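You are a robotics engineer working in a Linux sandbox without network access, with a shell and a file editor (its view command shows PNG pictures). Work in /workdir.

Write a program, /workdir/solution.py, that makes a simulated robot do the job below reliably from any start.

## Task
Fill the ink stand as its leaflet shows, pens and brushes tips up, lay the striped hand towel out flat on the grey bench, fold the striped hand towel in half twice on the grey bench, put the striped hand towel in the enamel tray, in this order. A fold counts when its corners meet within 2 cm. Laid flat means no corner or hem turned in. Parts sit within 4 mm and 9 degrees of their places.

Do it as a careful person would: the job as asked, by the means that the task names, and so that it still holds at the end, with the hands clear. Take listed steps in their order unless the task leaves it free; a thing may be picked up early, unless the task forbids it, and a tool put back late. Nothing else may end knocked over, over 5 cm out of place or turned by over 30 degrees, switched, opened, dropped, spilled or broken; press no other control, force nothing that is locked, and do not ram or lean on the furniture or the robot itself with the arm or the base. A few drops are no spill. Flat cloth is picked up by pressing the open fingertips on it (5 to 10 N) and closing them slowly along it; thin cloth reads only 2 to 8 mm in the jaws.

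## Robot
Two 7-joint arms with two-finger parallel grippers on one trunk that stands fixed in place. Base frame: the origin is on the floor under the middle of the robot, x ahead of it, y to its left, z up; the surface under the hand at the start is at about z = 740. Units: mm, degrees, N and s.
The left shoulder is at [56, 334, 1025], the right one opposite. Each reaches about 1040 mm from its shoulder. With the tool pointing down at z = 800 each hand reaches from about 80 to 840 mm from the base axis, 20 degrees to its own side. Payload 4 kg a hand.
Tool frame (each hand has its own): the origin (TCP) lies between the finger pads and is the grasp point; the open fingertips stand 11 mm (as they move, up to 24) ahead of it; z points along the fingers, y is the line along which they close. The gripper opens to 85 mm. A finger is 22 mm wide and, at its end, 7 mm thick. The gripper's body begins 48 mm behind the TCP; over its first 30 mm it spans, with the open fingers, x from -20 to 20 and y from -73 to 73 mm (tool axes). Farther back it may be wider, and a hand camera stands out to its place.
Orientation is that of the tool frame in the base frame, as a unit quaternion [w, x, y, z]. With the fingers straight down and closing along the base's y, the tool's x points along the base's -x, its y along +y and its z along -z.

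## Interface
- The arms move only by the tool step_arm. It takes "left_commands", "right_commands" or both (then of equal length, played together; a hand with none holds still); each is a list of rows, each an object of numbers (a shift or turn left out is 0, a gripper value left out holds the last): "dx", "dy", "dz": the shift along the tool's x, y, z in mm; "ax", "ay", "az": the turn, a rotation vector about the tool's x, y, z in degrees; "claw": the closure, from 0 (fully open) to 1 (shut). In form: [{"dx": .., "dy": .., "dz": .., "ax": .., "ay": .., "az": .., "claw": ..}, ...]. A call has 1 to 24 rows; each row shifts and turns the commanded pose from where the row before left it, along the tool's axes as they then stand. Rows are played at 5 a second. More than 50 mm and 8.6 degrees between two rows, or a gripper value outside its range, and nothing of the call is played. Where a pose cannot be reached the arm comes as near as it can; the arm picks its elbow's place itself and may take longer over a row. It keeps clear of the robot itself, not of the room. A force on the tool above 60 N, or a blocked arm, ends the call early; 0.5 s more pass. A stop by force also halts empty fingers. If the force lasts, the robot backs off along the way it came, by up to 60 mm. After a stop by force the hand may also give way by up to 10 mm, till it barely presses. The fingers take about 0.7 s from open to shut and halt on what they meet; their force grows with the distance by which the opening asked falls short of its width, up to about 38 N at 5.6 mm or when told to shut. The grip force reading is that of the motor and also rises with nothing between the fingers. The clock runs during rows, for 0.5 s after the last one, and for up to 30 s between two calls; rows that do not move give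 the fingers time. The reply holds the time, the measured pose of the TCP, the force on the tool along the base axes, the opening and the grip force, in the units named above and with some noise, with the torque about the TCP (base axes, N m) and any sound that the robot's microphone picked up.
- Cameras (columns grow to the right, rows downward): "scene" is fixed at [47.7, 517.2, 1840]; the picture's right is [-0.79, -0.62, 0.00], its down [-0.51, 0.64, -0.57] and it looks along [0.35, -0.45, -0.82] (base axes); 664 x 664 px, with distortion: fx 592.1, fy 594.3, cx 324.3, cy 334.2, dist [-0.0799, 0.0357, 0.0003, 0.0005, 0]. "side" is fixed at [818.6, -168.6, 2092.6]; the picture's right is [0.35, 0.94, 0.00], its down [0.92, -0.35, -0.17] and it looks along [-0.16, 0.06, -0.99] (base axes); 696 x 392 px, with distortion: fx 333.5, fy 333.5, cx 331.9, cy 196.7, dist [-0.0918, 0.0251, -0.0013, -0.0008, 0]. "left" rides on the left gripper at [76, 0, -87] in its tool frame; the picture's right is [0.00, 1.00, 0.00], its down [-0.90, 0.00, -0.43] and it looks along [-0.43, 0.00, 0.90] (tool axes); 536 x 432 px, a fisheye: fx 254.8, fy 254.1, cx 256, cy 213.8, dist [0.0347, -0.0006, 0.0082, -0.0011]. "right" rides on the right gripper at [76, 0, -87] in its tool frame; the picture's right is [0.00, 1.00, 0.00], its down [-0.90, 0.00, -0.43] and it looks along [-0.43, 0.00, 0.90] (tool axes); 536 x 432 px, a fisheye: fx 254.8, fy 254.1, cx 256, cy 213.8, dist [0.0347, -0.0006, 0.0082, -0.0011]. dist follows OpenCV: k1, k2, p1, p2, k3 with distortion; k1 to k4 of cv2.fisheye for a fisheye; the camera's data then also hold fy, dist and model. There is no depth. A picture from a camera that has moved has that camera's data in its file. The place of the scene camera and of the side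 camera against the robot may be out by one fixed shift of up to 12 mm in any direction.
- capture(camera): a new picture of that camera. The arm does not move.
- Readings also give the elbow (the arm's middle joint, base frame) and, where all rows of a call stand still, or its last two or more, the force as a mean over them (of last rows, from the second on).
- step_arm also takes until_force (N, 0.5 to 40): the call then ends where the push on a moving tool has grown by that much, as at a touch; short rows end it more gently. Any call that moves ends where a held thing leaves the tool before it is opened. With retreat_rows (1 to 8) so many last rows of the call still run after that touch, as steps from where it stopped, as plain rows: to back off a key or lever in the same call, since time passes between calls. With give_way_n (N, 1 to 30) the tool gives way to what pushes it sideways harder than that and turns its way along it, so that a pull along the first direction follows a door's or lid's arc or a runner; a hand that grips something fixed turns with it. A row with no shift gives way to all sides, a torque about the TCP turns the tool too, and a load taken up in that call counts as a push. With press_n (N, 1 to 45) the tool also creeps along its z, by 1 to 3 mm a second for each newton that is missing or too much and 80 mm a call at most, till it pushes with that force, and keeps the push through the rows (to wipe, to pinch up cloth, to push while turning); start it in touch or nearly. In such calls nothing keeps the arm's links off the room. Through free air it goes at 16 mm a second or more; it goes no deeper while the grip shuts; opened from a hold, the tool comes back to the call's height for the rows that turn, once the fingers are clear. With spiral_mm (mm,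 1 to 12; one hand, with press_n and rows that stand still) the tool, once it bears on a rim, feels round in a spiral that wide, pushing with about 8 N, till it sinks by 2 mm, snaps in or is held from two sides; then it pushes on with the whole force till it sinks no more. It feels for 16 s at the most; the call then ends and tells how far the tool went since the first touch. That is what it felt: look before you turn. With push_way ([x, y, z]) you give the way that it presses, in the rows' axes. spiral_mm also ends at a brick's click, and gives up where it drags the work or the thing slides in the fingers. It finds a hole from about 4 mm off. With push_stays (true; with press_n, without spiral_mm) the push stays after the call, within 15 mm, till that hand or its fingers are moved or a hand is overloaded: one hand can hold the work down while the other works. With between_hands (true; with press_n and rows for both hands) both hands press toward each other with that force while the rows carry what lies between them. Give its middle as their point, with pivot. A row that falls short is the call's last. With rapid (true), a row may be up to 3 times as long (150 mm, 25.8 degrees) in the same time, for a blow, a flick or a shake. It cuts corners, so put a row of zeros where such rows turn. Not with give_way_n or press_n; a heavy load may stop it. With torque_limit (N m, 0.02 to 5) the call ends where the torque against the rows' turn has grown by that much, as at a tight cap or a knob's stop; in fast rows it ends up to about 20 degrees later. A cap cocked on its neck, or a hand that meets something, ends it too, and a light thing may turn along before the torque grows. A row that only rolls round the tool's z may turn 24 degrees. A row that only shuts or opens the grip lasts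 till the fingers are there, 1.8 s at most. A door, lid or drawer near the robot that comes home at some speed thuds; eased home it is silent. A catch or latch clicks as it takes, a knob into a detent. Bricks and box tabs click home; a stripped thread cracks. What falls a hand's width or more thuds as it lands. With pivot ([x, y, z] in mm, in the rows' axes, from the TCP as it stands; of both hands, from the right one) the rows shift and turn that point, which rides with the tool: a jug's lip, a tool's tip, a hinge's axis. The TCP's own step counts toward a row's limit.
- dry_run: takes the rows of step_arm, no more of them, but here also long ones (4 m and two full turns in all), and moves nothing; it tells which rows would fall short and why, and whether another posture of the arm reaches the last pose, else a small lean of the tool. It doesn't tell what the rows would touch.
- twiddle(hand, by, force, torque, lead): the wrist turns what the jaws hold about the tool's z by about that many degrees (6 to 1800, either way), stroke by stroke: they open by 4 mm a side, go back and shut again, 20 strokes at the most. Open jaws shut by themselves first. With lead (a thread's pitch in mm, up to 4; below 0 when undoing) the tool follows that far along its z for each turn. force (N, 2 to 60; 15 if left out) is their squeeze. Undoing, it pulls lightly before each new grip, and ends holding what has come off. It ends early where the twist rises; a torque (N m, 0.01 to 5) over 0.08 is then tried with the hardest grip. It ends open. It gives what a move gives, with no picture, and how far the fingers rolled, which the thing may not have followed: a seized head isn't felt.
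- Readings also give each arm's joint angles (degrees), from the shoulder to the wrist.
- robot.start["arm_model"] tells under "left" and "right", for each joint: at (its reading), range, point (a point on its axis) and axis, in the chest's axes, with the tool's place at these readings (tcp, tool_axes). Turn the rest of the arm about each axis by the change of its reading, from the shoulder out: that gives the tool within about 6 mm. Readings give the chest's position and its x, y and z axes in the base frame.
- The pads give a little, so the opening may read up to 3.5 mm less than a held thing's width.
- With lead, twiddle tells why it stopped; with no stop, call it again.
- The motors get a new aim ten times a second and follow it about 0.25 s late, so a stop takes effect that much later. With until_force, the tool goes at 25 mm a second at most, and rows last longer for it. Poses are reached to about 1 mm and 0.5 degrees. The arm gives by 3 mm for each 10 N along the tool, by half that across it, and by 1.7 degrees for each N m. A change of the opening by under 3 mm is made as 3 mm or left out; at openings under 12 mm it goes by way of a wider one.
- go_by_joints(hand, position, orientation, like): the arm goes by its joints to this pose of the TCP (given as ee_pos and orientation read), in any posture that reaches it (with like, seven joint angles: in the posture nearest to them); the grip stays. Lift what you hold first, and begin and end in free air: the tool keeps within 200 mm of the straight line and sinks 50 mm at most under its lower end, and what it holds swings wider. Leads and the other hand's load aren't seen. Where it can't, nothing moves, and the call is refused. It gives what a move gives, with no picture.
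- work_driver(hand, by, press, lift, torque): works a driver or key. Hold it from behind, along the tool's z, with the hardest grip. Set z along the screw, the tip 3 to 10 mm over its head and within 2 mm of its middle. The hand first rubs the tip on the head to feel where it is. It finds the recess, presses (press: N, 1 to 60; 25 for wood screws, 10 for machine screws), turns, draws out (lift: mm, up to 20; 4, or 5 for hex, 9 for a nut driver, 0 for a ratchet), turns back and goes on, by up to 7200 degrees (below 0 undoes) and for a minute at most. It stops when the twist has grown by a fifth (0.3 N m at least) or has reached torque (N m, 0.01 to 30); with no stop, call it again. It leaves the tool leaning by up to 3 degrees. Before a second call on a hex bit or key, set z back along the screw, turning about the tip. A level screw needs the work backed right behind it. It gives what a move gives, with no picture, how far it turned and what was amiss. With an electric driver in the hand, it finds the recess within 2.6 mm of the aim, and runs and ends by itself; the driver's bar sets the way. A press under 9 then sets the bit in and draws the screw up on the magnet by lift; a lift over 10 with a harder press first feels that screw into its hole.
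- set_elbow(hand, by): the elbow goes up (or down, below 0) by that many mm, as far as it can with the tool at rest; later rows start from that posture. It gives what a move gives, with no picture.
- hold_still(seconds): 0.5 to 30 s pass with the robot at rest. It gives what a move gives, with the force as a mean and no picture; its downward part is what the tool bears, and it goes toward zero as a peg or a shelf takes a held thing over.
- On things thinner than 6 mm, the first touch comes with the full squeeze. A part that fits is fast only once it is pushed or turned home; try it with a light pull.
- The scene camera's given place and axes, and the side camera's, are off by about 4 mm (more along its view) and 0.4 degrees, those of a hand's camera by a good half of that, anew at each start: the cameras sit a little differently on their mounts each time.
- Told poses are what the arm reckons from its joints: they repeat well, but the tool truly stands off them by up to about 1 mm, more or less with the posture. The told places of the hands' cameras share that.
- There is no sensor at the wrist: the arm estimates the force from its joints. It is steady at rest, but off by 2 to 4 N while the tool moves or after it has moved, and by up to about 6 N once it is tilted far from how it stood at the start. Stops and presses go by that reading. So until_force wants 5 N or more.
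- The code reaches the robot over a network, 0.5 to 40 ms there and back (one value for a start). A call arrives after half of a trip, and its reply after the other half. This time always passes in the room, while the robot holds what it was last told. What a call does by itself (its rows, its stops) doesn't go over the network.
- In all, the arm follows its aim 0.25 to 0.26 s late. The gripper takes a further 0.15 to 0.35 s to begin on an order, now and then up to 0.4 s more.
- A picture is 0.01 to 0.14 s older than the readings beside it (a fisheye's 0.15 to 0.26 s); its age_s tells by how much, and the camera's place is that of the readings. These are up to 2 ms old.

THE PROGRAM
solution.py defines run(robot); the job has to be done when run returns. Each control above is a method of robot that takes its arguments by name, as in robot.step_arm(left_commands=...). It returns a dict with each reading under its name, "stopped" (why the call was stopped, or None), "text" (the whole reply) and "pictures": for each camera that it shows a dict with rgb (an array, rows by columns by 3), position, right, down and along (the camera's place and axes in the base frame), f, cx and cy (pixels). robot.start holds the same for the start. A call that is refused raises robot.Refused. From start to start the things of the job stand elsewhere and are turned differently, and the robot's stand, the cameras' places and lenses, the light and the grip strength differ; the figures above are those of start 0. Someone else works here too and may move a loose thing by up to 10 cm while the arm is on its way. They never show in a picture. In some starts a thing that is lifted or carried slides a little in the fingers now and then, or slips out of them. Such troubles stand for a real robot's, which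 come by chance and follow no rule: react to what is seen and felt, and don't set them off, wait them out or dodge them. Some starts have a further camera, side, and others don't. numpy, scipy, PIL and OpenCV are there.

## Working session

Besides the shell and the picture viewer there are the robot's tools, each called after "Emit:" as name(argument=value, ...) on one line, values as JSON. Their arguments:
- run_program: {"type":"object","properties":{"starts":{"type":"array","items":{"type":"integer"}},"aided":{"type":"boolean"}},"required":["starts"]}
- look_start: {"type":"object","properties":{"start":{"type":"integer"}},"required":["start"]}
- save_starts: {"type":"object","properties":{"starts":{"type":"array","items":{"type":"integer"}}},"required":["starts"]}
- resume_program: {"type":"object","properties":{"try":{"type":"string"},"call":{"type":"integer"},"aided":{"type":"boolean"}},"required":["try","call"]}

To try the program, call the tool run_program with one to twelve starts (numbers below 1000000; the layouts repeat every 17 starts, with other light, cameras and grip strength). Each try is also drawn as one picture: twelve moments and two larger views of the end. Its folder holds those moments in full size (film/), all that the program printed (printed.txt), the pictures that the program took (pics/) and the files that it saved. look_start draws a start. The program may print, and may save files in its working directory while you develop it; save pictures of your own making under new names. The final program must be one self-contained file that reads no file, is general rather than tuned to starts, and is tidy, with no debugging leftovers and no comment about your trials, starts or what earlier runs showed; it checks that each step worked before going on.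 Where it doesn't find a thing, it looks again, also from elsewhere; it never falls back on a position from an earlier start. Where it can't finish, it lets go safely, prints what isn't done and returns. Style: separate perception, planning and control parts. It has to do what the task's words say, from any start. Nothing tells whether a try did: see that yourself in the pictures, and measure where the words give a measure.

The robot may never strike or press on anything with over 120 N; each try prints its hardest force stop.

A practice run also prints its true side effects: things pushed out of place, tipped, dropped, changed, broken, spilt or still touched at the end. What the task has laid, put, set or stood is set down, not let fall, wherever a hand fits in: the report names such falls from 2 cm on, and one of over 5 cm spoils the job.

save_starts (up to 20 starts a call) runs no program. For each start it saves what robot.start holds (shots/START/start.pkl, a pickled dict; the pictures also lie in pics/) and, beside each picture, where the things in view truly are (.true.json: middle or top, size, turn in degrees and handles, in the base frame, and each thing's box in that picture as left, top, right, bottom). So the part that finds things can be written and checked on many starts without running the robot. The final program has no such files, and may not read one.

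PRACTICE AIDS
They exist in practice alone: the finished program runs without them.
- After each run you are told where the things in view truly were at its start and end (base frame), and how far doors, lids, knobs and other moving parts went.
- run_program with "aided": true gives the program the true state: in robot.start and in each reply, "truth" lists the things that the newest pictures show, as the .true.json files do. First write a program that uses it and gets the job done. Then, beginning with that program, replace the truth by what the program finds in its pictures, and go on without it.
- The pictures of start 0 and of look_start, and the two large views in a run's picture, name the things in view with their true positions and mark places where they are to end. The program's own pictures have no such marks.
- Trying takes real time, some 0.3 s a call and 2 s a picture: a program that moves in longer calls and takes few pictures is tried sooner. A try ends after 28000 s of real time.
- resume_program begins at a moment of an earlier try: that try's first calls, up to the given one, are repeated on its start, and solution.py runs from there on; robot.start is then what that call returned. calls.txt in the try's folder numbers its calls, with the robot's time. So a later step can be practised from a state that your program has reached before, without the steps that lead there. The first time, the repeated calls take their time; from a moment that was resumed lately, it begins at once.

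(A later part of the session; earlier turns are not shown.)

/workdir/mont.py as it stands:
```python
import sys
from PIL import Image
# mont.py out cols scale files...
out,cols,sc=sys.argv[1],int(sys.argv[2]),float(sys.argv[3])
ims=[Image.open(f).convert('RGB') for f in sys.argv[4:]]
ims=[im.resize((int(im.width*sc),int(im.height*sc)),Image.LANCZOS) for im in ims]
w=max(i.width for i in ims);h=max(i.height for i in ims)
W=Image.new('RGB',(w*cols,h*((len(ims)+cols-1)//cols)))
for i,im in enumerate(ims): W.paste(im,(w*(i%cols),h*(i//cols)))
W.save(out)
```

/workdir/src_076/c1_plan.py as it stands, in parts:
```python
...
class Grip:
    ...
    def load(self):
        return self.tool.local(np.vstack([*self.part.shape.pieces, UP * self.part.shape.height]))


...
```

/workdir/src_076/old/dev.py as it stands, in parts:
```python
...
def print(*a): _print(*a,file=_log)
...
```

```bash
cd /workdir; cat k23.py; cat k24.py; cat k32.py; python3 k23.py 'runs/07[0-9]*' | tail -50; python3 k24.py 'runs/076_*'; cat src/e1_work.py
```

```text
import glob,re,sys,pickle,os,numpy as np
np.set_printoptions(precision=0,suppress=True,linewidth=200)
for f in sorted(glob.glob((sys.argv[1] if len(sys.argv)>1 else 'runs/0[4-9]*_*')+'/log.txt')):
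    d=os.path.dirname(f); prev=None
    for l in open(f,errors='ignore'):
        if 'fold seen' in l:
            n=int(re.search(r'#(\d+)',l).group(1))
            p=d+'/cap%03d.pkl'%n
            if not os.path.exists(p): continue
            t=[t for t in pickle.load(open(p,'rb'))['truth'] or [] if t['name'].startswith('striped')]
            if not t: continue
            c=np.array(t[0]['own_corners'],float)
            sp=max(np.linalg.norm(c[i]-c[j]) for i in range(4) for j in range(4))
            if sp<60:
                r=c-[*c.mean(0)[:2],740]
                print(d[5:],'#%d'%n,'tray' if 'in tray' in l else 'fold','%.0f'%sp,' '.join(str(q) for q in r), '| pre', prev)
            else: prev=' '.join(str(q) for q in np.array([c[0]-c[1],c[3]-c[2]]))+' y %s'%c[:,1]
import glob,re,sys,pickle,os,numpy as np
np.set_printoptions(precision=1,suppress=True,linewidth=200)
def C(d,n):
    p=d+'/cap%03d.pkl'%n
    if not os.path.exists(p): return None
    t=[t for t in pickle.load(open(p,'rb'))['truth'] or [] if t['name'].startswith('striped')]
    return np.array(t[0]['own_corners'],float) if t else None
rows=[]
for f in sorted(glob.glob((sys.argv[1] if len(sys.argv)>1 else 'runs/0[5-9]*_*')+'/log.txt')):
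    d=os.path.dirname(f); op=None
    for l in open(f,errors='ignore'):
        m=re.match(r'\* #(\d+) t\d+ open \[\s*([-\d.]+)\s+([-\d.]+)\s*\] ([-\d.]+) (.*?) ([-\d.]+) diag',l)
        if m: op=m
        if 'fold seen' in l and op:
            a=C(d,int(op.group(1))); b=C(d,int(re.search(r'#(\d+)',l).group(1))); yaw=float(op.group(4)); sh=float(op.group(6)); mid=np.array([float(op.group(2)),float(op.group(3))]); op=None
            if a is None or b is None: continue
            R=np.array([[np.cos(np.radians(yaw)),np.sin(np.radians(yaw))],[-np.sin(np.radians(yaw)),np.cos(np.radians(yaw))]])
            q=(a[:,:2]-mid)@R.T
            idx={(int(np.sign(p[0])),int(np.sign(p[1]))):i for i,p in enumerate(q)}
            if len(idx)<4: continue
            FL,FR,NL,NR=[idx[k] for k in ((1,1),(1,-1),(-1,1),(-1,-1))]
            s=(q[FL]+q[FR]-q[NL]-q[NR]); h=(q[FL]+q[NL]-q[FR]-q[NR])
            stripe=np.degrees(np.arctan2(s[1],s[0])); hem=-np.degrees(np.arctan2(h[0],h[1]))
            near=(q[NL]+q[NR])[1]/2; far=(q[FL]+q[FR])[1]/2
            oL=b[NR]-b[NL]; oR=b[FR]-b[FL]
            ok=max(np.abs(oL[:2]).max(),np.abs(oR[:2]).max())<25
            print(d[5:].ljust(13),'stripe %5.1f hem %5.1f seen shear %5.1f | mid off near %4.1f far %4.1f | top-bottom left'%(stripe,hem,sh,near,far),oL,'right',oR,'' if ok else 'BAD')
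            if ok and int(d[5:8])>=int(sys.argv[2] if len(sys.argv)>2 else 0): rows.append([stripe,hem,sh,near,far,*oL[:2],*oR[:2]])
r=np.array(rows); print(len(r),r.mean(0),r.std(0))
for name,y in (('lat',(r[:,6]+r[:,8])/2),('long diff',(r[:,5]-r[:,7])/2),('long',(r[:,5]+r[:,7])/2)):
    A=np.c_[r[:,0],r[:,1],(r[:,3]+r[:,4])/2,np.ones(len(r))]; k=np.linalg.lstsq(A,y,rcond=None)[0]; print(name,k,'sd %.1f -> %.1f'%(y.std(),(y-A@k).std()))
    A=np.c_[r[:,2],np.ones(len(r))]; k=np.linalg.lstsq(A,y,rcond=None)[0]; print('   by seen',k,'%.1f'%(y-A@k).std())
from k15 import *
np.set_printoptions(precision=0,suppress=True,linewidth=200)
for k,v in pickle.load(open('pk2.pkl','rb')).items():
    cl,c=v['cloth'],v['c']; sp=max(np.linalg.norm(c[i]-c[j]) for i in range(4) for j in range(4))
    if v['tray'] is None: print(k,'%.0f %.0f'%(sp,corner_spread(cl)),end='; ')
    else: print('\n',k,'%.0f'%sp,np.array(cl.plan.rectangle(cl.stripes())[2:]),lies_in_tray(cl,v['tray']))
for f in ('c1_plan','c2_towel'): pass
cr=middle_crease(level_frame((400,0),740,0),(1,-1.5),0)
h=Hold('left',None,78,np.zeros(2),True,None,0.,True); p=h.pose(cr,0,75,5,(-1.0,0)); np.set_printoptions(precision=2)
print(p.place([0,39,11]),p.place([0,-39,11]),facing_and_lean('left',p.axes))
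p=tip_pose((400,0,745),facing_and_lean('left',p.axes)[0],(0,-1.)); print('y9',p.place([0,39,11]),p.place([0,-39,11]))
073_start12 #136 fold 22 [10. 10.  8.] [-4.  1.  5.] [-4. -5.  4.] [-2. -7.  1.] | pre [-2.  3.  3.] [2. 3. 1.] y [-281. -284.  -26.  -23.]
073_start151 #116 fold 6 [ 2. -1.  1.] [-0. -1.  3.] [-2.  1.  4.] [0. 0. 6.] | pre [0. 1. 1.] [2. 2. 2.] y [  95.   94. -164. -162.]
073_start151 #131 tray 8 [3. 2. 5.] [-1. -1.  6.] [-4. -0.  7.] [ 1. -0.  9.] | pre [0. 1. 1.] [2. 2. 2.] y [  95.   94. -164. -162.]
073_start63 #128 fold 21 [10.  9.  8.] [-6.  0.  7.] [-4. -2.  4.] [-2. -7.  1.] | pre [1. 3. 3.] [4. 1. 2.] y [-274. -277.  -20.  -19.]
073_start79 #166 fold 30 [8. 6. 3.] [8. 2. 1.] [2. 2. 3.] [-18. -10.   1.] | pre [ 1. -4. -1.] [-3. -2. -2.] y [  28.   32. -226. -228.]
073_start80 #122 fold 45 [10. 18.  4.] [-28.  -4.   1.] [ 6. -8.  2.] [11. -6.  1.] | pre [0. 2. 3.] [0. 0. 2.] y [-264. -266.   -8.   -8.]
075_start151 #34 fold 24 [-1. -0.  1.] [-6. -2.  2.] [-9.  2.  4.] [15.  2.  6.] | pre [0. 6. 0.] [1. 8. 2.] y [  97.   91. -166. -158.]
076_start15 #122 fold 18 [1. 1. 1.] [-5. -3.  2.] [-7.  0.  4.] [11.  2.  5.] | pre [-1.  2.  1.] [2. 5. 2.] y [  94.   92. -166. -161.]
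076_start15 #137 tray 14 [1. 2. 5.] [-4. -4.  7.] [-6. -1.  8.] [ 8.  2. 10.] | pre [-1.  2.  1.] [2. 5. 2.] y [  94.   92. -166. -161.]
076_start151 #124 fold 18 [1. 2. 1.] [-5. -2.  2.] [-7. -0.  4.] [11.  1.  5.] | pre [-1.  2.  1.] [4. 4. 2.] y [  93.   91. -166. -162.]
076_start151 #139 tray 14 [2. 2. 5.] [-4. -4.  6.] [-6. -0.  8.] [8. 2. 9.] | pre [-1.  2.  1.] [4. 4. 2.] y [  93.   91. -166. -162.]
076_start29 #125 fold 23 [ 0. 11.  7.] [-13.   3.   4.] [ 4. -6.  2.] [ 8. -7.  1.] | pre [-1.  1.  3.] [3. 1. 1.] y [-271. -272.  -16.  -15.]
076_start80 #160 fold 13 [8. 2. 9.] [-4. -1.  4.] [-4.  0.  2.] [-0. -2.  1.] | pre [0. 1. 2.] [1. 0. 2.] y [-267. -268.   -9.   -9.]
076_start80 #176 tray 20 [-0. -4. 14.] [-5. -5.  7.] [-3.  1.  6.] [9. 9. 5.] | pre [0. 1. 2.] [1. 0. 2.] y [-267. -268.   -9.   -9.]
076_start97 #138 fold 18 [-2. -3. 10.] [-3. -4.  8.] [-5.  0.  1.] [10.  6.  1.] | pre [ 1. -1.  4.] [ 0. -2.  1.] y [-277. -276.  -19.  -21.]
076_start97 #154 tray 45 [-14. -13.  16.] [-4. -9.  9.] [-2.  6.  5.] [20. 15.  5.] | pre [ 1. -1.  4.] [ 0. -2.  1.] y [-277. -276.  -19.  -21.]
076_start100  stripe  -0.7 hem  -0.1 seen shear  -0.4 | mid off near -6.0 far -9.1 | top-bottom left [-28. -20.   1.] right [  4. -14.   0.] BAD
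076_start12   stripe  -0.2 hem   0.1 seen shear  -0.3 | mid off near  2.7 far  1.6 | top-bottom left [1. 2. 1.] right [0. 1. 5.] 
076_start15   stripe   0.1 hem   0.2 seen shear  -0.8 | mid off near -2.9 far -2.6 | top-bottom left [-1.  2.  1.] right [2. 5. 2.] 
076_start151  stripe  -0.1 hem  -0.1 seen shear  -0.8 | mid off near -1.4 far -1.9 | top-bottom left [-1.  2.  1.] right [4. 4. 2.] 
076_start29   stripe  -0.3 hem   0.0 seen shear  -0.3 | mid off near  0.4 far -1.2 | top-bottom left [3. 1. 1.] right [-1.  1.  3.] 
076_start63   stripe   0.2 hem  -0.4 seen shear   0.6 | mid off near -0.4 far  0.7 | top-bottom left [3. 5. 0.] right [1. 5. 2.] 
076_start79   stripe   0.2 hem   0.2 seen shear   0.1 | mid off near -1.6 far -0.8 | top-bottom left [4. 3. 1.] right [3. 6. 1.] 
076_start80   stripe  -0.2 hem   0.4 seen shear  -0.0 | mid off near -1.5 far -2.3 | top-bottom left [1. 0. 2.] right [0. 1. 2.] 
076_start83   stripe  -0.3 hem  -0.1 seen shear  -1.3 | mid off near -0.5 far -2.0 | top-bottom left [-1.  3.  2.] right [2. 3. 2.] 
076_start97   stripe  -1.0 hem   0.2 seen shear  -1.1 | mid off near -0.0 far -4.6 | top-bottom left [ 0. -2.  1.] right [ 1. -1.  4.] 
9 [-0.2  0.1 -0.4 -0.6 -1.4  1.   1.8  1.3  2.8] [0.4 0.2 0.6 1.5 1.7 1.8 1.9 1.5 2.2]
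lat [ 4.5 -2.9 -0.2  3.1] sd 2.0 -> 0.6
   by seen [1.4 2.9] 1.8
long diff [0.2 1.3 0.6 0.4] sd 1.4 -> 1.1
   by seen [1.6 0.5] 1.0
long [ 1.5 -0.7 -0.1  1.4] sd 1.0 -> 0.8
   by seen [0.9 1.6] 0.8
class Unfinished(Exception):
    """A step of the job could not be done."""


class Worker:
    """Looking and moving about over the bench, for all steps of the job."""

    PARKED = {"left": Pose(np.array([380.0, 490.0, 1080.0]), tool_axes(-20.0)),
              "right": Pose(np.array([420.0, -390.0, 1080.0]), tool_axes(15.0))}

    def __init__(self, robot):
        self.hands = Hands(robot)
        self.mount_error = {hand: np.zeros(6) for hand in HANDS}
        self.bench_tone = {hand: None for hand in HANDS}
        self.scene = None

    def look(self, hand):
        """A picture is a little older than its readings, so the arm first comes to rest."""
        hands = self.hands
        hands.rest()
        view = View(hands.picture(hand), hands.pose(hand), hands.opening(hand), self.mount_error[hand], self.bench_tone[hand])
        if self.bench_tone[hand] is None:
            self.bench_tone[hand] = view.bench_tone
        return view

    def reach(self, hand, goal, relief, load=None, opening=None, then=()):
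        """Go up as far as the things on the way ask for, across, and down; tell whether the hand arrived.

        Where that, or the poses to come in `then`, would strain the arm, it crosses by its joints into a better posture.
        """
        hands, arm = self.hands, self.hands.arms[hand]
        points = hand_points(85.0) if load is None else np.vstack([hand_points(40.0), load])
        for higher in (0.0, 110.0, None):
            start = hands.aim[hand]
            level = crossing_level(hand, start, goal, relief, points)
            crossing = [pose.at_height(level) for pose in (start, goal) if pose.point[2] < level]
            strain = arm.strain(hands.joints(hand), path_through(hand, [start, *crossing, goal, *then]), relief.wall)
            if strain <= 0.0:
                return hands.move(hand, *crossing, goal, opening=opening) is None
            swing = None if higher is None else swing_route(arm, hands.joints(hand), start, [goal, *then], level + higher, relief, points)
            note("strain", hand, strain, swing and swing.strain, swing and swing.joints)
            if swing is None or swing.strain > strain - 2.0:
                break
            if swing.leaving.point[2] > start.point[2] + 1.0:
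                hands.move(hand, swing.leaving)
            if hands.swing(hand, swing.arrival, swing.joints):
                return hands.move(hand, goal, opening=opening) is None
        if strain > 18.0 or crossing and hands.move(hand, *crossing, opening=opening):
            return False
        return hands.move(hand, goal, opening=opening) is None

    def make_way_for(self, hand, relief):
        other = "left" if hand == "right" else "right"
        if np.linalg.norm(self.hands.aim[other].point - self.PARKED[other].point) > 20.0:
            self.reach(other, self.PARKED[other], relief)

    def travel(self, hand, goal, relief, load=None, opening=None, then=()):
        """Move one hand with the other out of its way."""
        self.make_way_for(hand, relief)
        return self.reach(hand, goal, relief, load, opening, then)

    def look_down(self, hand, point, height, relief, **options):
        pose = viewpoint(hand, relief, point, height, **options)
        if pose is None:
            return None
        load = options.get("load")
        return self.look(hand) if self.travel(hand, pose, relief, load, opening=85.0 if load is None else None) else None

    def survey(self, aside=0.0):
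        """Look over the whole bench from three places; `aside` shifts them for another try."""
        relief = Relief(self.scene)
        left, right, middle = (camera_above(hand, (x + 0.4 * aside, y + aside), 440.0, 0.0, 15.0)
                               for hand, x, y in (("left", 480.0, 280.0), ("right", 480.0, -350.0), ("right", 490.0, -70.0)))
        self.reach("right", right, relief, opening=85.0)
        self.reach("left", left, relief, opening=85.0)
        views = [self.look("left"), self.look("right")]
        self.travel("right", middle, relief)
        views.append(self.look("right"))
        self.scene = read_scene(views, self.scene)

    def pinch(self, tools, opening, inward, layered):
        """Press the open fingertips on the cloth and close them slowly, with a level shift `inward` for each hand; tell whether all hold it.

        On cloth that lies `layered` the jaws make the last of their way in one go.
        """
        hands, press = self.hands, 9.0
        hands.follow({hand: [tool] for hand, tool in tools.items()}, until_force=10.0)
        hands.stay(tools, 7 if layered else 5, press_n=press)
        last = 14.0 if layered else 0.0
        openings = [*np.linspace(opening, last, int((opening - last) / 6.1) + 2)[1:], *[0.0] * layered]
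        starts = dict(hands.aim)
        for _ in range(4):
            paths = {hand: [starts[hand].shifted(at(inward[hand], 0.0) * (1.0 - width / opening)).at_height(hands.aim[hand].point[2]) for width in openings]
                     for hand in tools}
            if hands.play(paths, openings, press_n=press) is None:
                break
            openings = [width for width in openings[:-1] if width < min(map(hands.opening, tools)) - 3.0] + [0.0]
        if not layered and max(hands.opening(hand) for hand in tools) > 4.5:
            hands.stay(tools, 4, opening=0.0, press_n=3.0)
        hands.follow({hand: [hands.aim[hand].shifted(UP * max(12.0, tool.point[2] - hands.aim[hand].point[2]))] for hand, tool in tools.items()})
        hands.forget_press(tools)
        return all(map(self.has_cloth, tools))

    def has_cloth(self, hand):
        return 0.5 < self.hands.opening(hand) < 20.0

    def unpinch(self, names, opening):
        """The reverse of a pinch, from just above the ground: the fingertips spread the ridge out again."""
        hands = self.hands
        hands.follow({hand: [hands.aim[hand].shifted(-UP * 14.0)] for hand in names}, until_force=7.0)
        hands.stay(names, 3, press_n=7.0)
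        openings = np.linspace(16.0, opening, int(opening / 8.0))
        hands.play({hand: [hands.aim[hand]] * len(openings) for hand in names}, openings, press_n=7.0)
        hands.follow({hand: [hands.aim[hand].shifted(UP * 50.0)] for hand in names})
        hands.forget_press(names)

    def stand_back(self):
        """Leave both hands open and clear of everything; what one still holds is first lowered till it rests."""
        hands = self.hands
        for hand in HANDS:
            if 0.5 < hands.opening(hand) < 45.0 and hands.grip_force(hand) > 2.5:
                hands.move(hand, hands.aim[hand].at_height(BENCH_Z + 20.0), until_force=6.0)
                hands.stay([hand], 3, opening=hands.opening(hand) + 15.0)
        for hand in HANDS:
            self.reach(hand, self.PARKED[hand], Relief(self.scene))
```

```bash
cd /workdir; python3 - <<'E'
import pickle,numpy as np,json,glob
for s in range(17):
    T={}
    for f in glob.glob(f'shots/{s}/pics/*.true.json'):
        d=json.load(open(f))
        d=d if isinstance(d,list) else d.get('things',d)
        for t in d: T[t['name']]=t
    b=T['grey bench']['top']; tr=T['enamel tray']; st=T['ink stand']
    print(s,'front',round(b[0]-390),'by',round(b[1]),'tray',round(tr['centre'][0]-b[0]+390),round(tr['centre'][1]-st['centre'][1]),round(tr['yaw']),'stand',round(st['centre'][0]-b[0]+390),round(st['centre'][1]))
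E
```

```text
0 front 246 by -66 tray 165 -256 -81 stand 365 -91
1 front 196 by -166 tray 164 -313 -107 stand 363 -173
2 front 196 by -116 tray 200 -296 -91 stand 386 -105
3 front 196 by -116 tray 160 -307 -91 stand 373 -115
4 front 246 by -116 tray 164 -302 -106 stand 383 -116
5 front 196 by -116 tray 168 -294 -93 stand 399 -133
6 front 196 by -116 tray 189 -276 -105 stand 392 -126
7 front 196 by -216 tray 180 -308 -92 stand 378 -222
8 front 296 by -116 tray 169 -324 -87 stand 393 -97
9 front 196 by -216 tray 188 -269 -101 stand 364 -227
10 front 196 by -116 tray 205 -303 -98 stand 372 -124
11 front 196 by -116 tray 161 -272 -80 stand 377 -140
12 front 246 by -166 tray 173 -296 -103 stand 377 -165Traceback (most recent call last):
  File "<stdin>", line 8, in <module>
KeyError: 'enamel tray'
```

```bash
cd /workdir; ls runs/076_start80/pics | tail -5; python3 mont.py v/t.jpg 4 1.0 runs/076_start80/i160.jpg runs/076_start80/i176.jpg runs/076_start97/i138.jpg runs/076_start97/i154.jpg runs/076_start15/i122.jpg runs/076_start15/i137.jpg runs/073_start151/i116.jpg runs/073_start151/i131.jpg; grep -h "place\|fold plan" runs/076_start80/log.txt runs/076_start15/log.txt runs/076_start79/log.txt | cut -c1-200
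```

```text
193_right.png
196_right.json
196_right.png
211_right.json
211_right.png
* place [ 393. -142.  740.] 0.0 252.0
* #120 t248 fold plan [0.0, 0.0] 40.0 [ 435. -142.] 0.0 24.1 meet [256 250 349 356 436 432] diag 4 x [272 249  -1  16] | open 0.99 top 19 z [1 7 1 1]
* #137 t293 fold plan [0.0, 7.0] 40.0 [ 370.7 -142. ] 0.0 23.2 meet [258 259   2   2 258 259] diag -1 x [20 20 20 21] | open 0.5 top 10 z [3 1 1 3]
* place [441.  -38.6 740. ] 2.0 300.0
* #83 t154 fold plan [0.0, 0.0] 40.0 [483.  -38.6] 0.0 7.7 meet [253 256 353 358 437 438] diag 0 x [ 22   5 261 275] | open 1.0 top 6 z [1 1 1 1]
* #99 t205 fold plan [0.0, 7.0] 40.0 [418.7 -38.6] 0.0 23.2 meet [255 258   2   5 260 253] diag 7 x [22 23 19 21] | open 0.54 top 6 z [2 1 1 3]
* place [ 349.  -101.5  740. ] 0.0 202.0
* #113 t238 fold plan [0.0, 0.0] 40.0 [ 385.  -101.5] 0.0 24.1 meet [255 254 352 348 432 432] diag 0 x [276 274  20  21] | open 0.97 top 7 z [1 1 1 1]
* #130 t289 fold plan [0.0, 7.0] 40.0 [ 320.7 -101.5] 0.0 23.2 meet [257 254   6   5 260 251] diag 9 x [21 24 28 24] | open 0.51 top 7 z [2 3 3 2]
```

View /workdir/v/t.jpg

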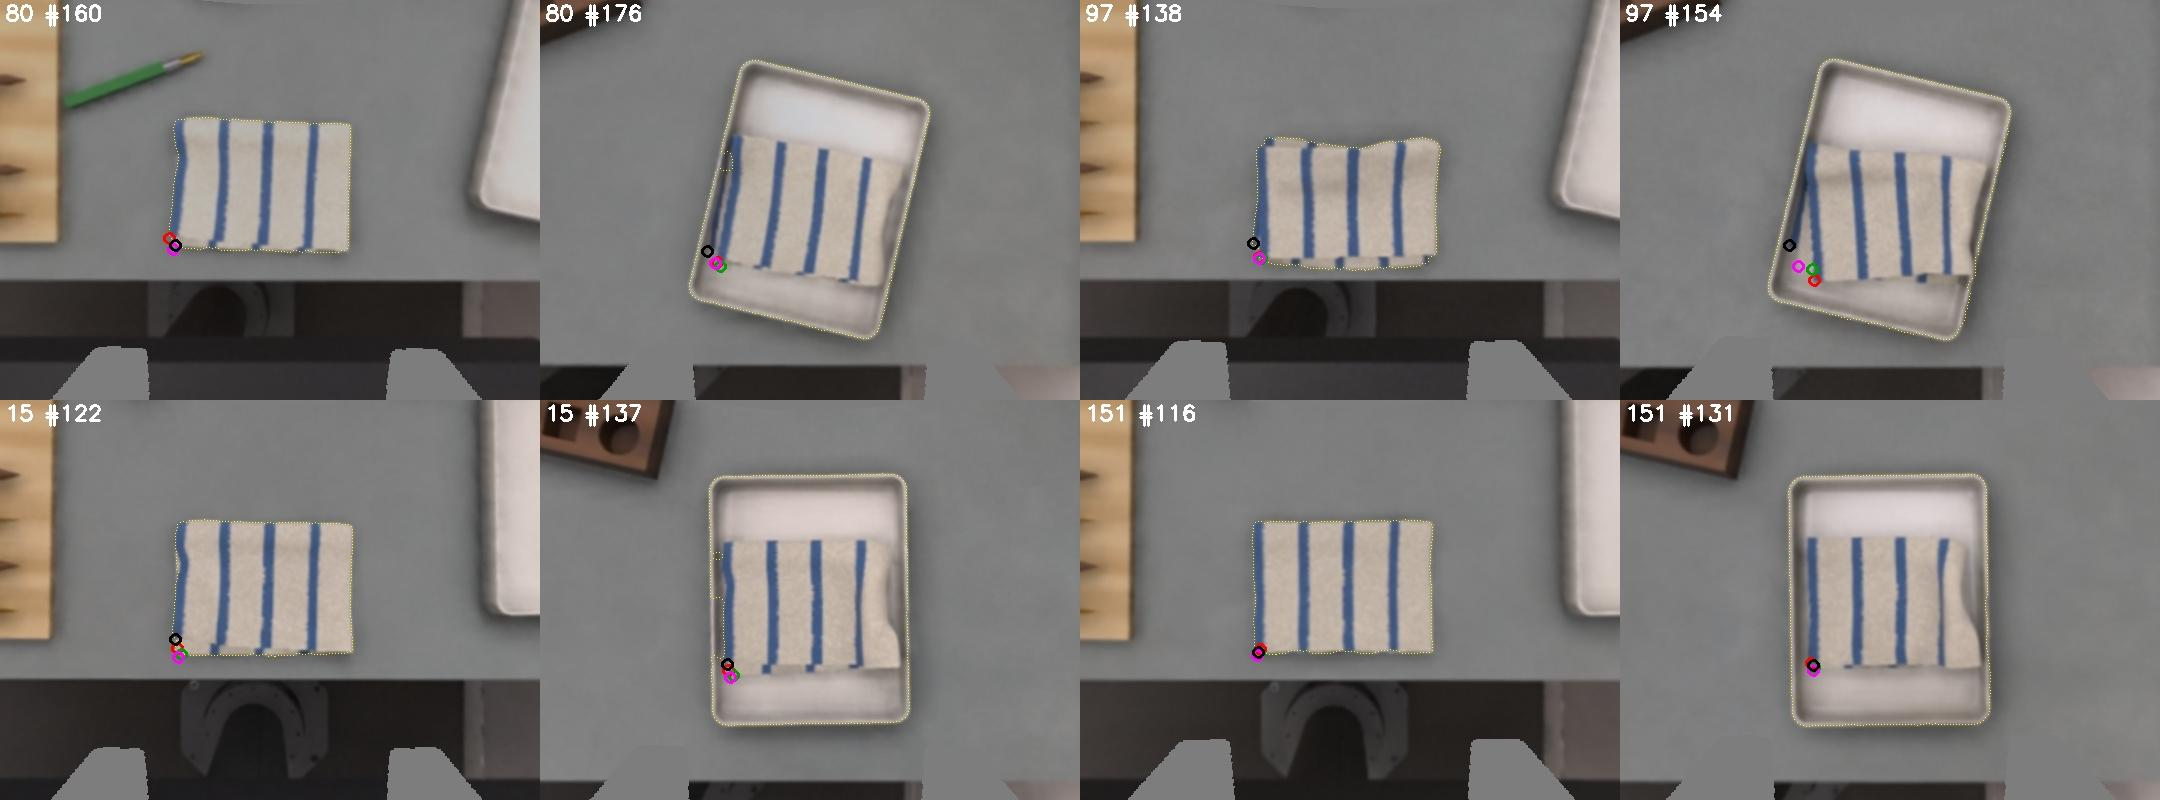

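```bash
cd /workdir; grep -h "fold seen" runs/07[3-6]_*/log.txt | cut -c1-150 | awk '{print}' | sed 's/fold seen area//' | head -60
```

```text
* #120 t241  0.52 [ 348.  -155.6] 0.0 264.0 182.0 97.7 meet [258 258   4   3 255 261] y [-281 -284  -26  -23] x [20 22 21 23] | open 0.5
* #136 t283  0.25 [ 324.  -149.1] 0.0 195.0 125.0 91.6 meet [21  6 16  4 20  9] y [-53 -62 -68 -70] x [38 24 24 26] | open 0.24 top 29 z
* #100 t209  0.51 [413.6 -33.4] -1.3 261.8 180.5 97.0 meet [257 258   1   3 259 256] y [  95   94 -164 -162] x [28 28 20 22] | open 0.51
* #116 t249  0.26 [392.5 -32.6] 0.4 181.1 135.1 96.0 meet [5 3 3 3 6 3] y [51 51 53 52] x [29 26 24 27] | open 0.27 top 13 z [1 3 4 6]
* #131 t280  0.55 in tray [ 487.  -346.2] 0.9 True [140. 126.] meet [4 3 5 5 7 3] y [-267 -270 -269 -269] x [122 118 115 120] | open 0.2
* #208 t430  0.49 [307.3 -98.8] 0.6 256.1 177.5 97.1 meet [248 256   2  18 255 249] y [-231 -232   24   17] x [22 23 22 34] | open 0.53 
* #111 t240  0.50 [ 361.  -147.1] 0.6 258.5 180.5 96.8 meet [255 257   4   4 254 258] y [-274 -277  -20  -19] x [24 23 20 24] | open 0.5
* #128 t285  0.26 [ 341.5 -141.5] 0.0 192.0 134.0 90.3 meet [21  4 18  6 18 10] y [-46 -55 -57 -62] x [40 24 26 28] | open 0.26 top 27 z
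* #152 t337  0.49 [315.3 -96.7] -0.7 257.7 178.5 96.5 meet [256 258   4   4 254 260] y [  28   32 -226 -228] x [27 26 25 22] | open 0.5 
* #166 t375  0.27 [285.7 -98.6] 2.1 180.9 145.2 92.4 meet [29  7  3 23  6 29] y [ -9 -12 -12 -25] x [30 31 24  5] | open 0.29 top 17 z [
* #108 t222  0.49 [ 363.1 -134.8] -0.3 256.5 178.9 97.4 meet [256 258   3   2 256 258] y [-264 -266   -8   -8] x [21 21 22 22] | open 0.
* #122 t258  0.30 [ 322.7 -131. ] -4.7 201.4 162.5 84.3 meet [25 34 44  5 26 39] y [-28 -51 -54 -53] x [31 -7 27 32] | open 0.32 top 18 
* #14 t214  0.51 [412.8 -33.4] -1.1 263.6 179.8 97.2 meet [255 257   6   8 263 249] y [  97   91 -166 -158] x [26 26 19 20] | open 0.52 
* #34 t269  0.26 [391.5 -22.5] 0.0 182.0 138.0 93.8 meet [16  5  5 24  8 21] y [62 60 64 64] x [30 25 22 46] | open 0.27 top 15 z [1 2 4
* #133 t272  0.51 [403.5 -24. ] 0.3 269.0 188.1 91.2 meet [252 258  34  14 238 272] y [  85  105 -153 -167] x [12 40 21 25] | open 0.53 
* #105 t216  0.51 [ 349.4 -154.7] 0.5 264.3 181.5 97.2 meet [257 256   5   2 255 258] y [-281 -282  -26  -24] x [23 23 23 24] | open 0.5
* #99 t205  0.50 [410.8 -32.9] -0.3 259.4 179.5 97.5 meet [255 258   2   5 260 253] y [  94   92 -166 -161] x [22 23 19 21] | open 0.54 
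* #122 t270  0.26 [391.2 -32.3] -0.7 181.3 137.2 95.0 meet [10  4  7 18  8 17] y [54 50 53 55] x [30 24 22 40] | open 0.26 top 13 z [1 2
* #137 t300  0.53 in tray [ 487.4 -345.8] 0.9 True [143. 132.] meet [ 8  3  8 14  8 13] y [-263 -269 -266 -263] x [115 110 108 122] | op
* #101 t211  0.51 [412.3 -34.6] -0.3 261.7 180.5 97.0 meet [255 257   2   6 259 253] y [  93   91 -166 -162] x [23 24 20 24] | open 0.51
* #124 t274  0.26 [392.8 -34.4] -2.7 181.7 138.2 94.6 meet [10  3  7 18  8 16] y [55 51 53 54] x [35 29 27 45] | open 0.27 top 13 z [1 2
* #139 t304  0.55 in tray [ 486.5 -346.1] 0.9 True [139.  131.1] meet [ 8  3  8 14  8 14] y [-271 -277 -274 -272] x [105  99  98 112] | 
* #104 t220  0.50 [ 359.5 -142.3] 0.3 259.5 178.3 97.6 meet [256 256   3   3 255 257] y [-271 -272  -16  -15] x [21 22 22 25] | open 0.5
* #125 t277  0.28 [ 323.4 -141.7] -2.9 192.8 147.3 88.7 meet [20 19 15  4 18 23] y [-44 -52 -61 -62] x [26 13 30 34] | open 0.28 top 20 
* #135 t290  0.50 [ 362.3 -139.1] 0.5 260.6 179.6 97.5 meet [257 257   5   5 262 252] y [  -9  -14 -271 -266] x [23 20 23 24] | open 0.5
* #130 t289  0.49 [ 314.3 -100. ] -0.5 259.0 177.4 96.7 meet [257 254   6   5 260 251] y [-232 -226   28   25] x [21 24 28 24] | open 0.
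* #137 t293  0.49 [ 364. -136.] 0.0 257.0 180.0 96.4 meet [258 259   2   2 258 259] y [-267 -268   -9   -9] x [20 20 20 21] | open 0.5 t
* #160 t359  0.25 [ 345.6 -133.3] -2.5 181.5 133.5 94.8 meet [12  2 12  3 13  4] y [-43 -46 -45 -47] x [41 30 30 33] | open 0.27 top 15 
* #176 t392  0.53 in tray [ 422.6 -459.1] -13.4 True [151.5 125.3] meet [18  6  8 14  9 19] y [-368 -369 -363 -355] x [108 103 105 117] 
* #103 t219  0.49 [411.2 -37. ] -1.1 255.7 177.8 97.2 meet [256 256   3   4 259 253] y [  92   89 -167 -164] x [27 28 20 22] | open 0.5 
* #118 t247  0.50 [ 354.  -146.8] 0.9 259.9 179.8 97.4 meet [256 257   4   2 258 255] y [-277 -276  -19  -21] x [23 22 21 21] | open 0.5
* #138 t298  0.25 [ 321.5 -139.5] 0.0 189.0 134.0 89.4 meet [17  8  2 16  9 17] y [-54 -55 -51 -45] x [23 22 20 35] | open 0.26 top 30 z
* #154 t330  0.54 in tray [ 418.  -458.8] -13.4 True [161.3 138. ] meet [44 15 12 22 25 34] y [-385 -381 -366 -357] x [ 92 101 104 125] 
```

```bash
cd /workdir; cat src/d_hands.py | head -60; cat ed.py; grep -n "note(\|\.miss\b\|\.score = " src/[a-e]*.py | grep -v "src/e3\|src/cam" | cut -c1-170
```

```text
# --------------------------------------------------------------------------------------
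# Control: the arms
# --------------------------------------------------------------------------------------

class Hands:
    """Plays paths of tool poses on the arms and keeps track of the commanded poses."""

    ROWS_PER_CALL = 24

    def __init__(self, robot):
        self.robot = robot
        self.reading = robot.start
        self.arms = {hand: Arm(robot.start, hand) for hand in HANDS}
        self.aim = {hand: self.pose(hand) for hand in HANDS}

    def pose(self, hand):
        w, x, y, z = self.reading[hand + "_orientation"]
        return Pose(np.array(self.reading[hand + "_ee_pos"], float), Rotation.from_quat([x, y, z, w]).as_matrix())

    def joints(self, hand):
        return np.array(self.reading[hand + "_joint angles"], float)

    def opening(self, hand):
        return float(self.reading[hand + "_gripper_width"])

    def grip_force(self, hand):
        return float(self.reading[hand + "_grasp_force"])

    def picture(self, camera):
        return self.robot.capture(camera=camera)["pictures"][camera]

    def rest(self, seconds=0.5):
        self.reading = {**self.reading, **self.robot.hold_still(seconds=seconds)}

    def forget_press(self, hands):
        """After a press the commanded pose is not known; in free air it is the measured one."""
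        for hand in hands:
            self.aim[hand] = Pose(self.pose(hand).point, self.aim[hand].axes)

    def swing(self, hand, goal, joints):
        """Go by the joints into a posture, in as many parts as keep each near a straight line; tell whether it got there."""
        arm, first = self.arms[hand], self.joints(hand)
        bulge = np.linalg.norm(arm.links((first + joints) / 2)[0].point - (self.aim[hand].point + goal.point) / 2)
        parts = 1 + int(np.sqrt(bulge / 95.0))
        for part in range(1, parts + 1):
            like = first + (joints - first) * part / parts
            pose = goal if part == parts else arm.links(like)[0]
            x, y, z, w = Rotation.from_matrix(pose.axes).as_quat().tolist()
            try:
                reply = self.robot.go_by_joints(hand=hand, position=pose.point.tolist(), orientation=[w, x, y, z], like=like.tolist())
            except self.robot.Refused:
                return False
            self.reading = {**self.reading, **reply}
            self.aim[hand] = self.pose(hand)
            if reply["stopped"]:
                return False
        return True

    def play(self, paths, openings=None, **options):
        """Play one pose per row for each hand in `paths`; return why it stopped, or None."""
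def sub(f,a,b,n=1):
    f='/workdir/src/'+f+'.py'; s=open(f).read(); assert a in s,(f,a); open(f,'w').write(s.replace(a,b) if n==0 else s.replace(a,b,n))
def cut(f,a,b,new):
    f='/workdir/src/'+f+'.py'; s=open(f).read(); i=s.index(a); j=s.index(b,i) if b else len(s); open(f,'w').write(s[:i]+new+s[j:])
def add(f,new):
    open('/workdir/src/'+f+'.py','a').write(new)
src/b2_things.py:388:    fit_part.miss = contrast
src/b2_things.py:432:    find_hole.score = score.max()
src/e1_work.py:41:            note("strain", hand, strain, swing and swing.strain, swing and swing.joints)
src/e2_stand.py:83:            note("calibrate", stand, error, agreeing)
src/e2_stand.py:107:            note("examine", part, frame)
src/e2_stand.py:140:            note("plan", part, grip and grip.hand, then)
src/e2_stand.py:208:        if grip.part.shape is PEN: note("end", grip.part, grip.end_seen, end)
src/e2_stand.py:228:            note("seated", part)
src/e2_stand.py:242:        note("touch", grip.part, landed - seated.point[2])
src/e2_stand.py:245:            note("spiral", grip.part, hands.pose(hand).point[2] - seated.point[2])
src/e2_stand.py:253:        note("touch", part, STAND_TOP - grip.part_in(hands.pose(hand)).point[2])
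src/e2_stand.py:256:        note("sight", part, foot is not None and foot - grip.part_in(view.tool).point, hole is not None and hole - frame.point, float(find_hole.score)
src/e2_stand.py:261:        note("touch", part, "over")
src/e2_stand.py:263:        note("touch", part, on_rim.point[2] - hands.pose(hand).point[2])
src/e2_stand.py:266:            note("spiral", part, on_rim.point[2] - hands.pose(hand).point[2])
src/e2_stand.py:276:                note("not seated", part)
src/e4_job.py:9:        note("again")
```

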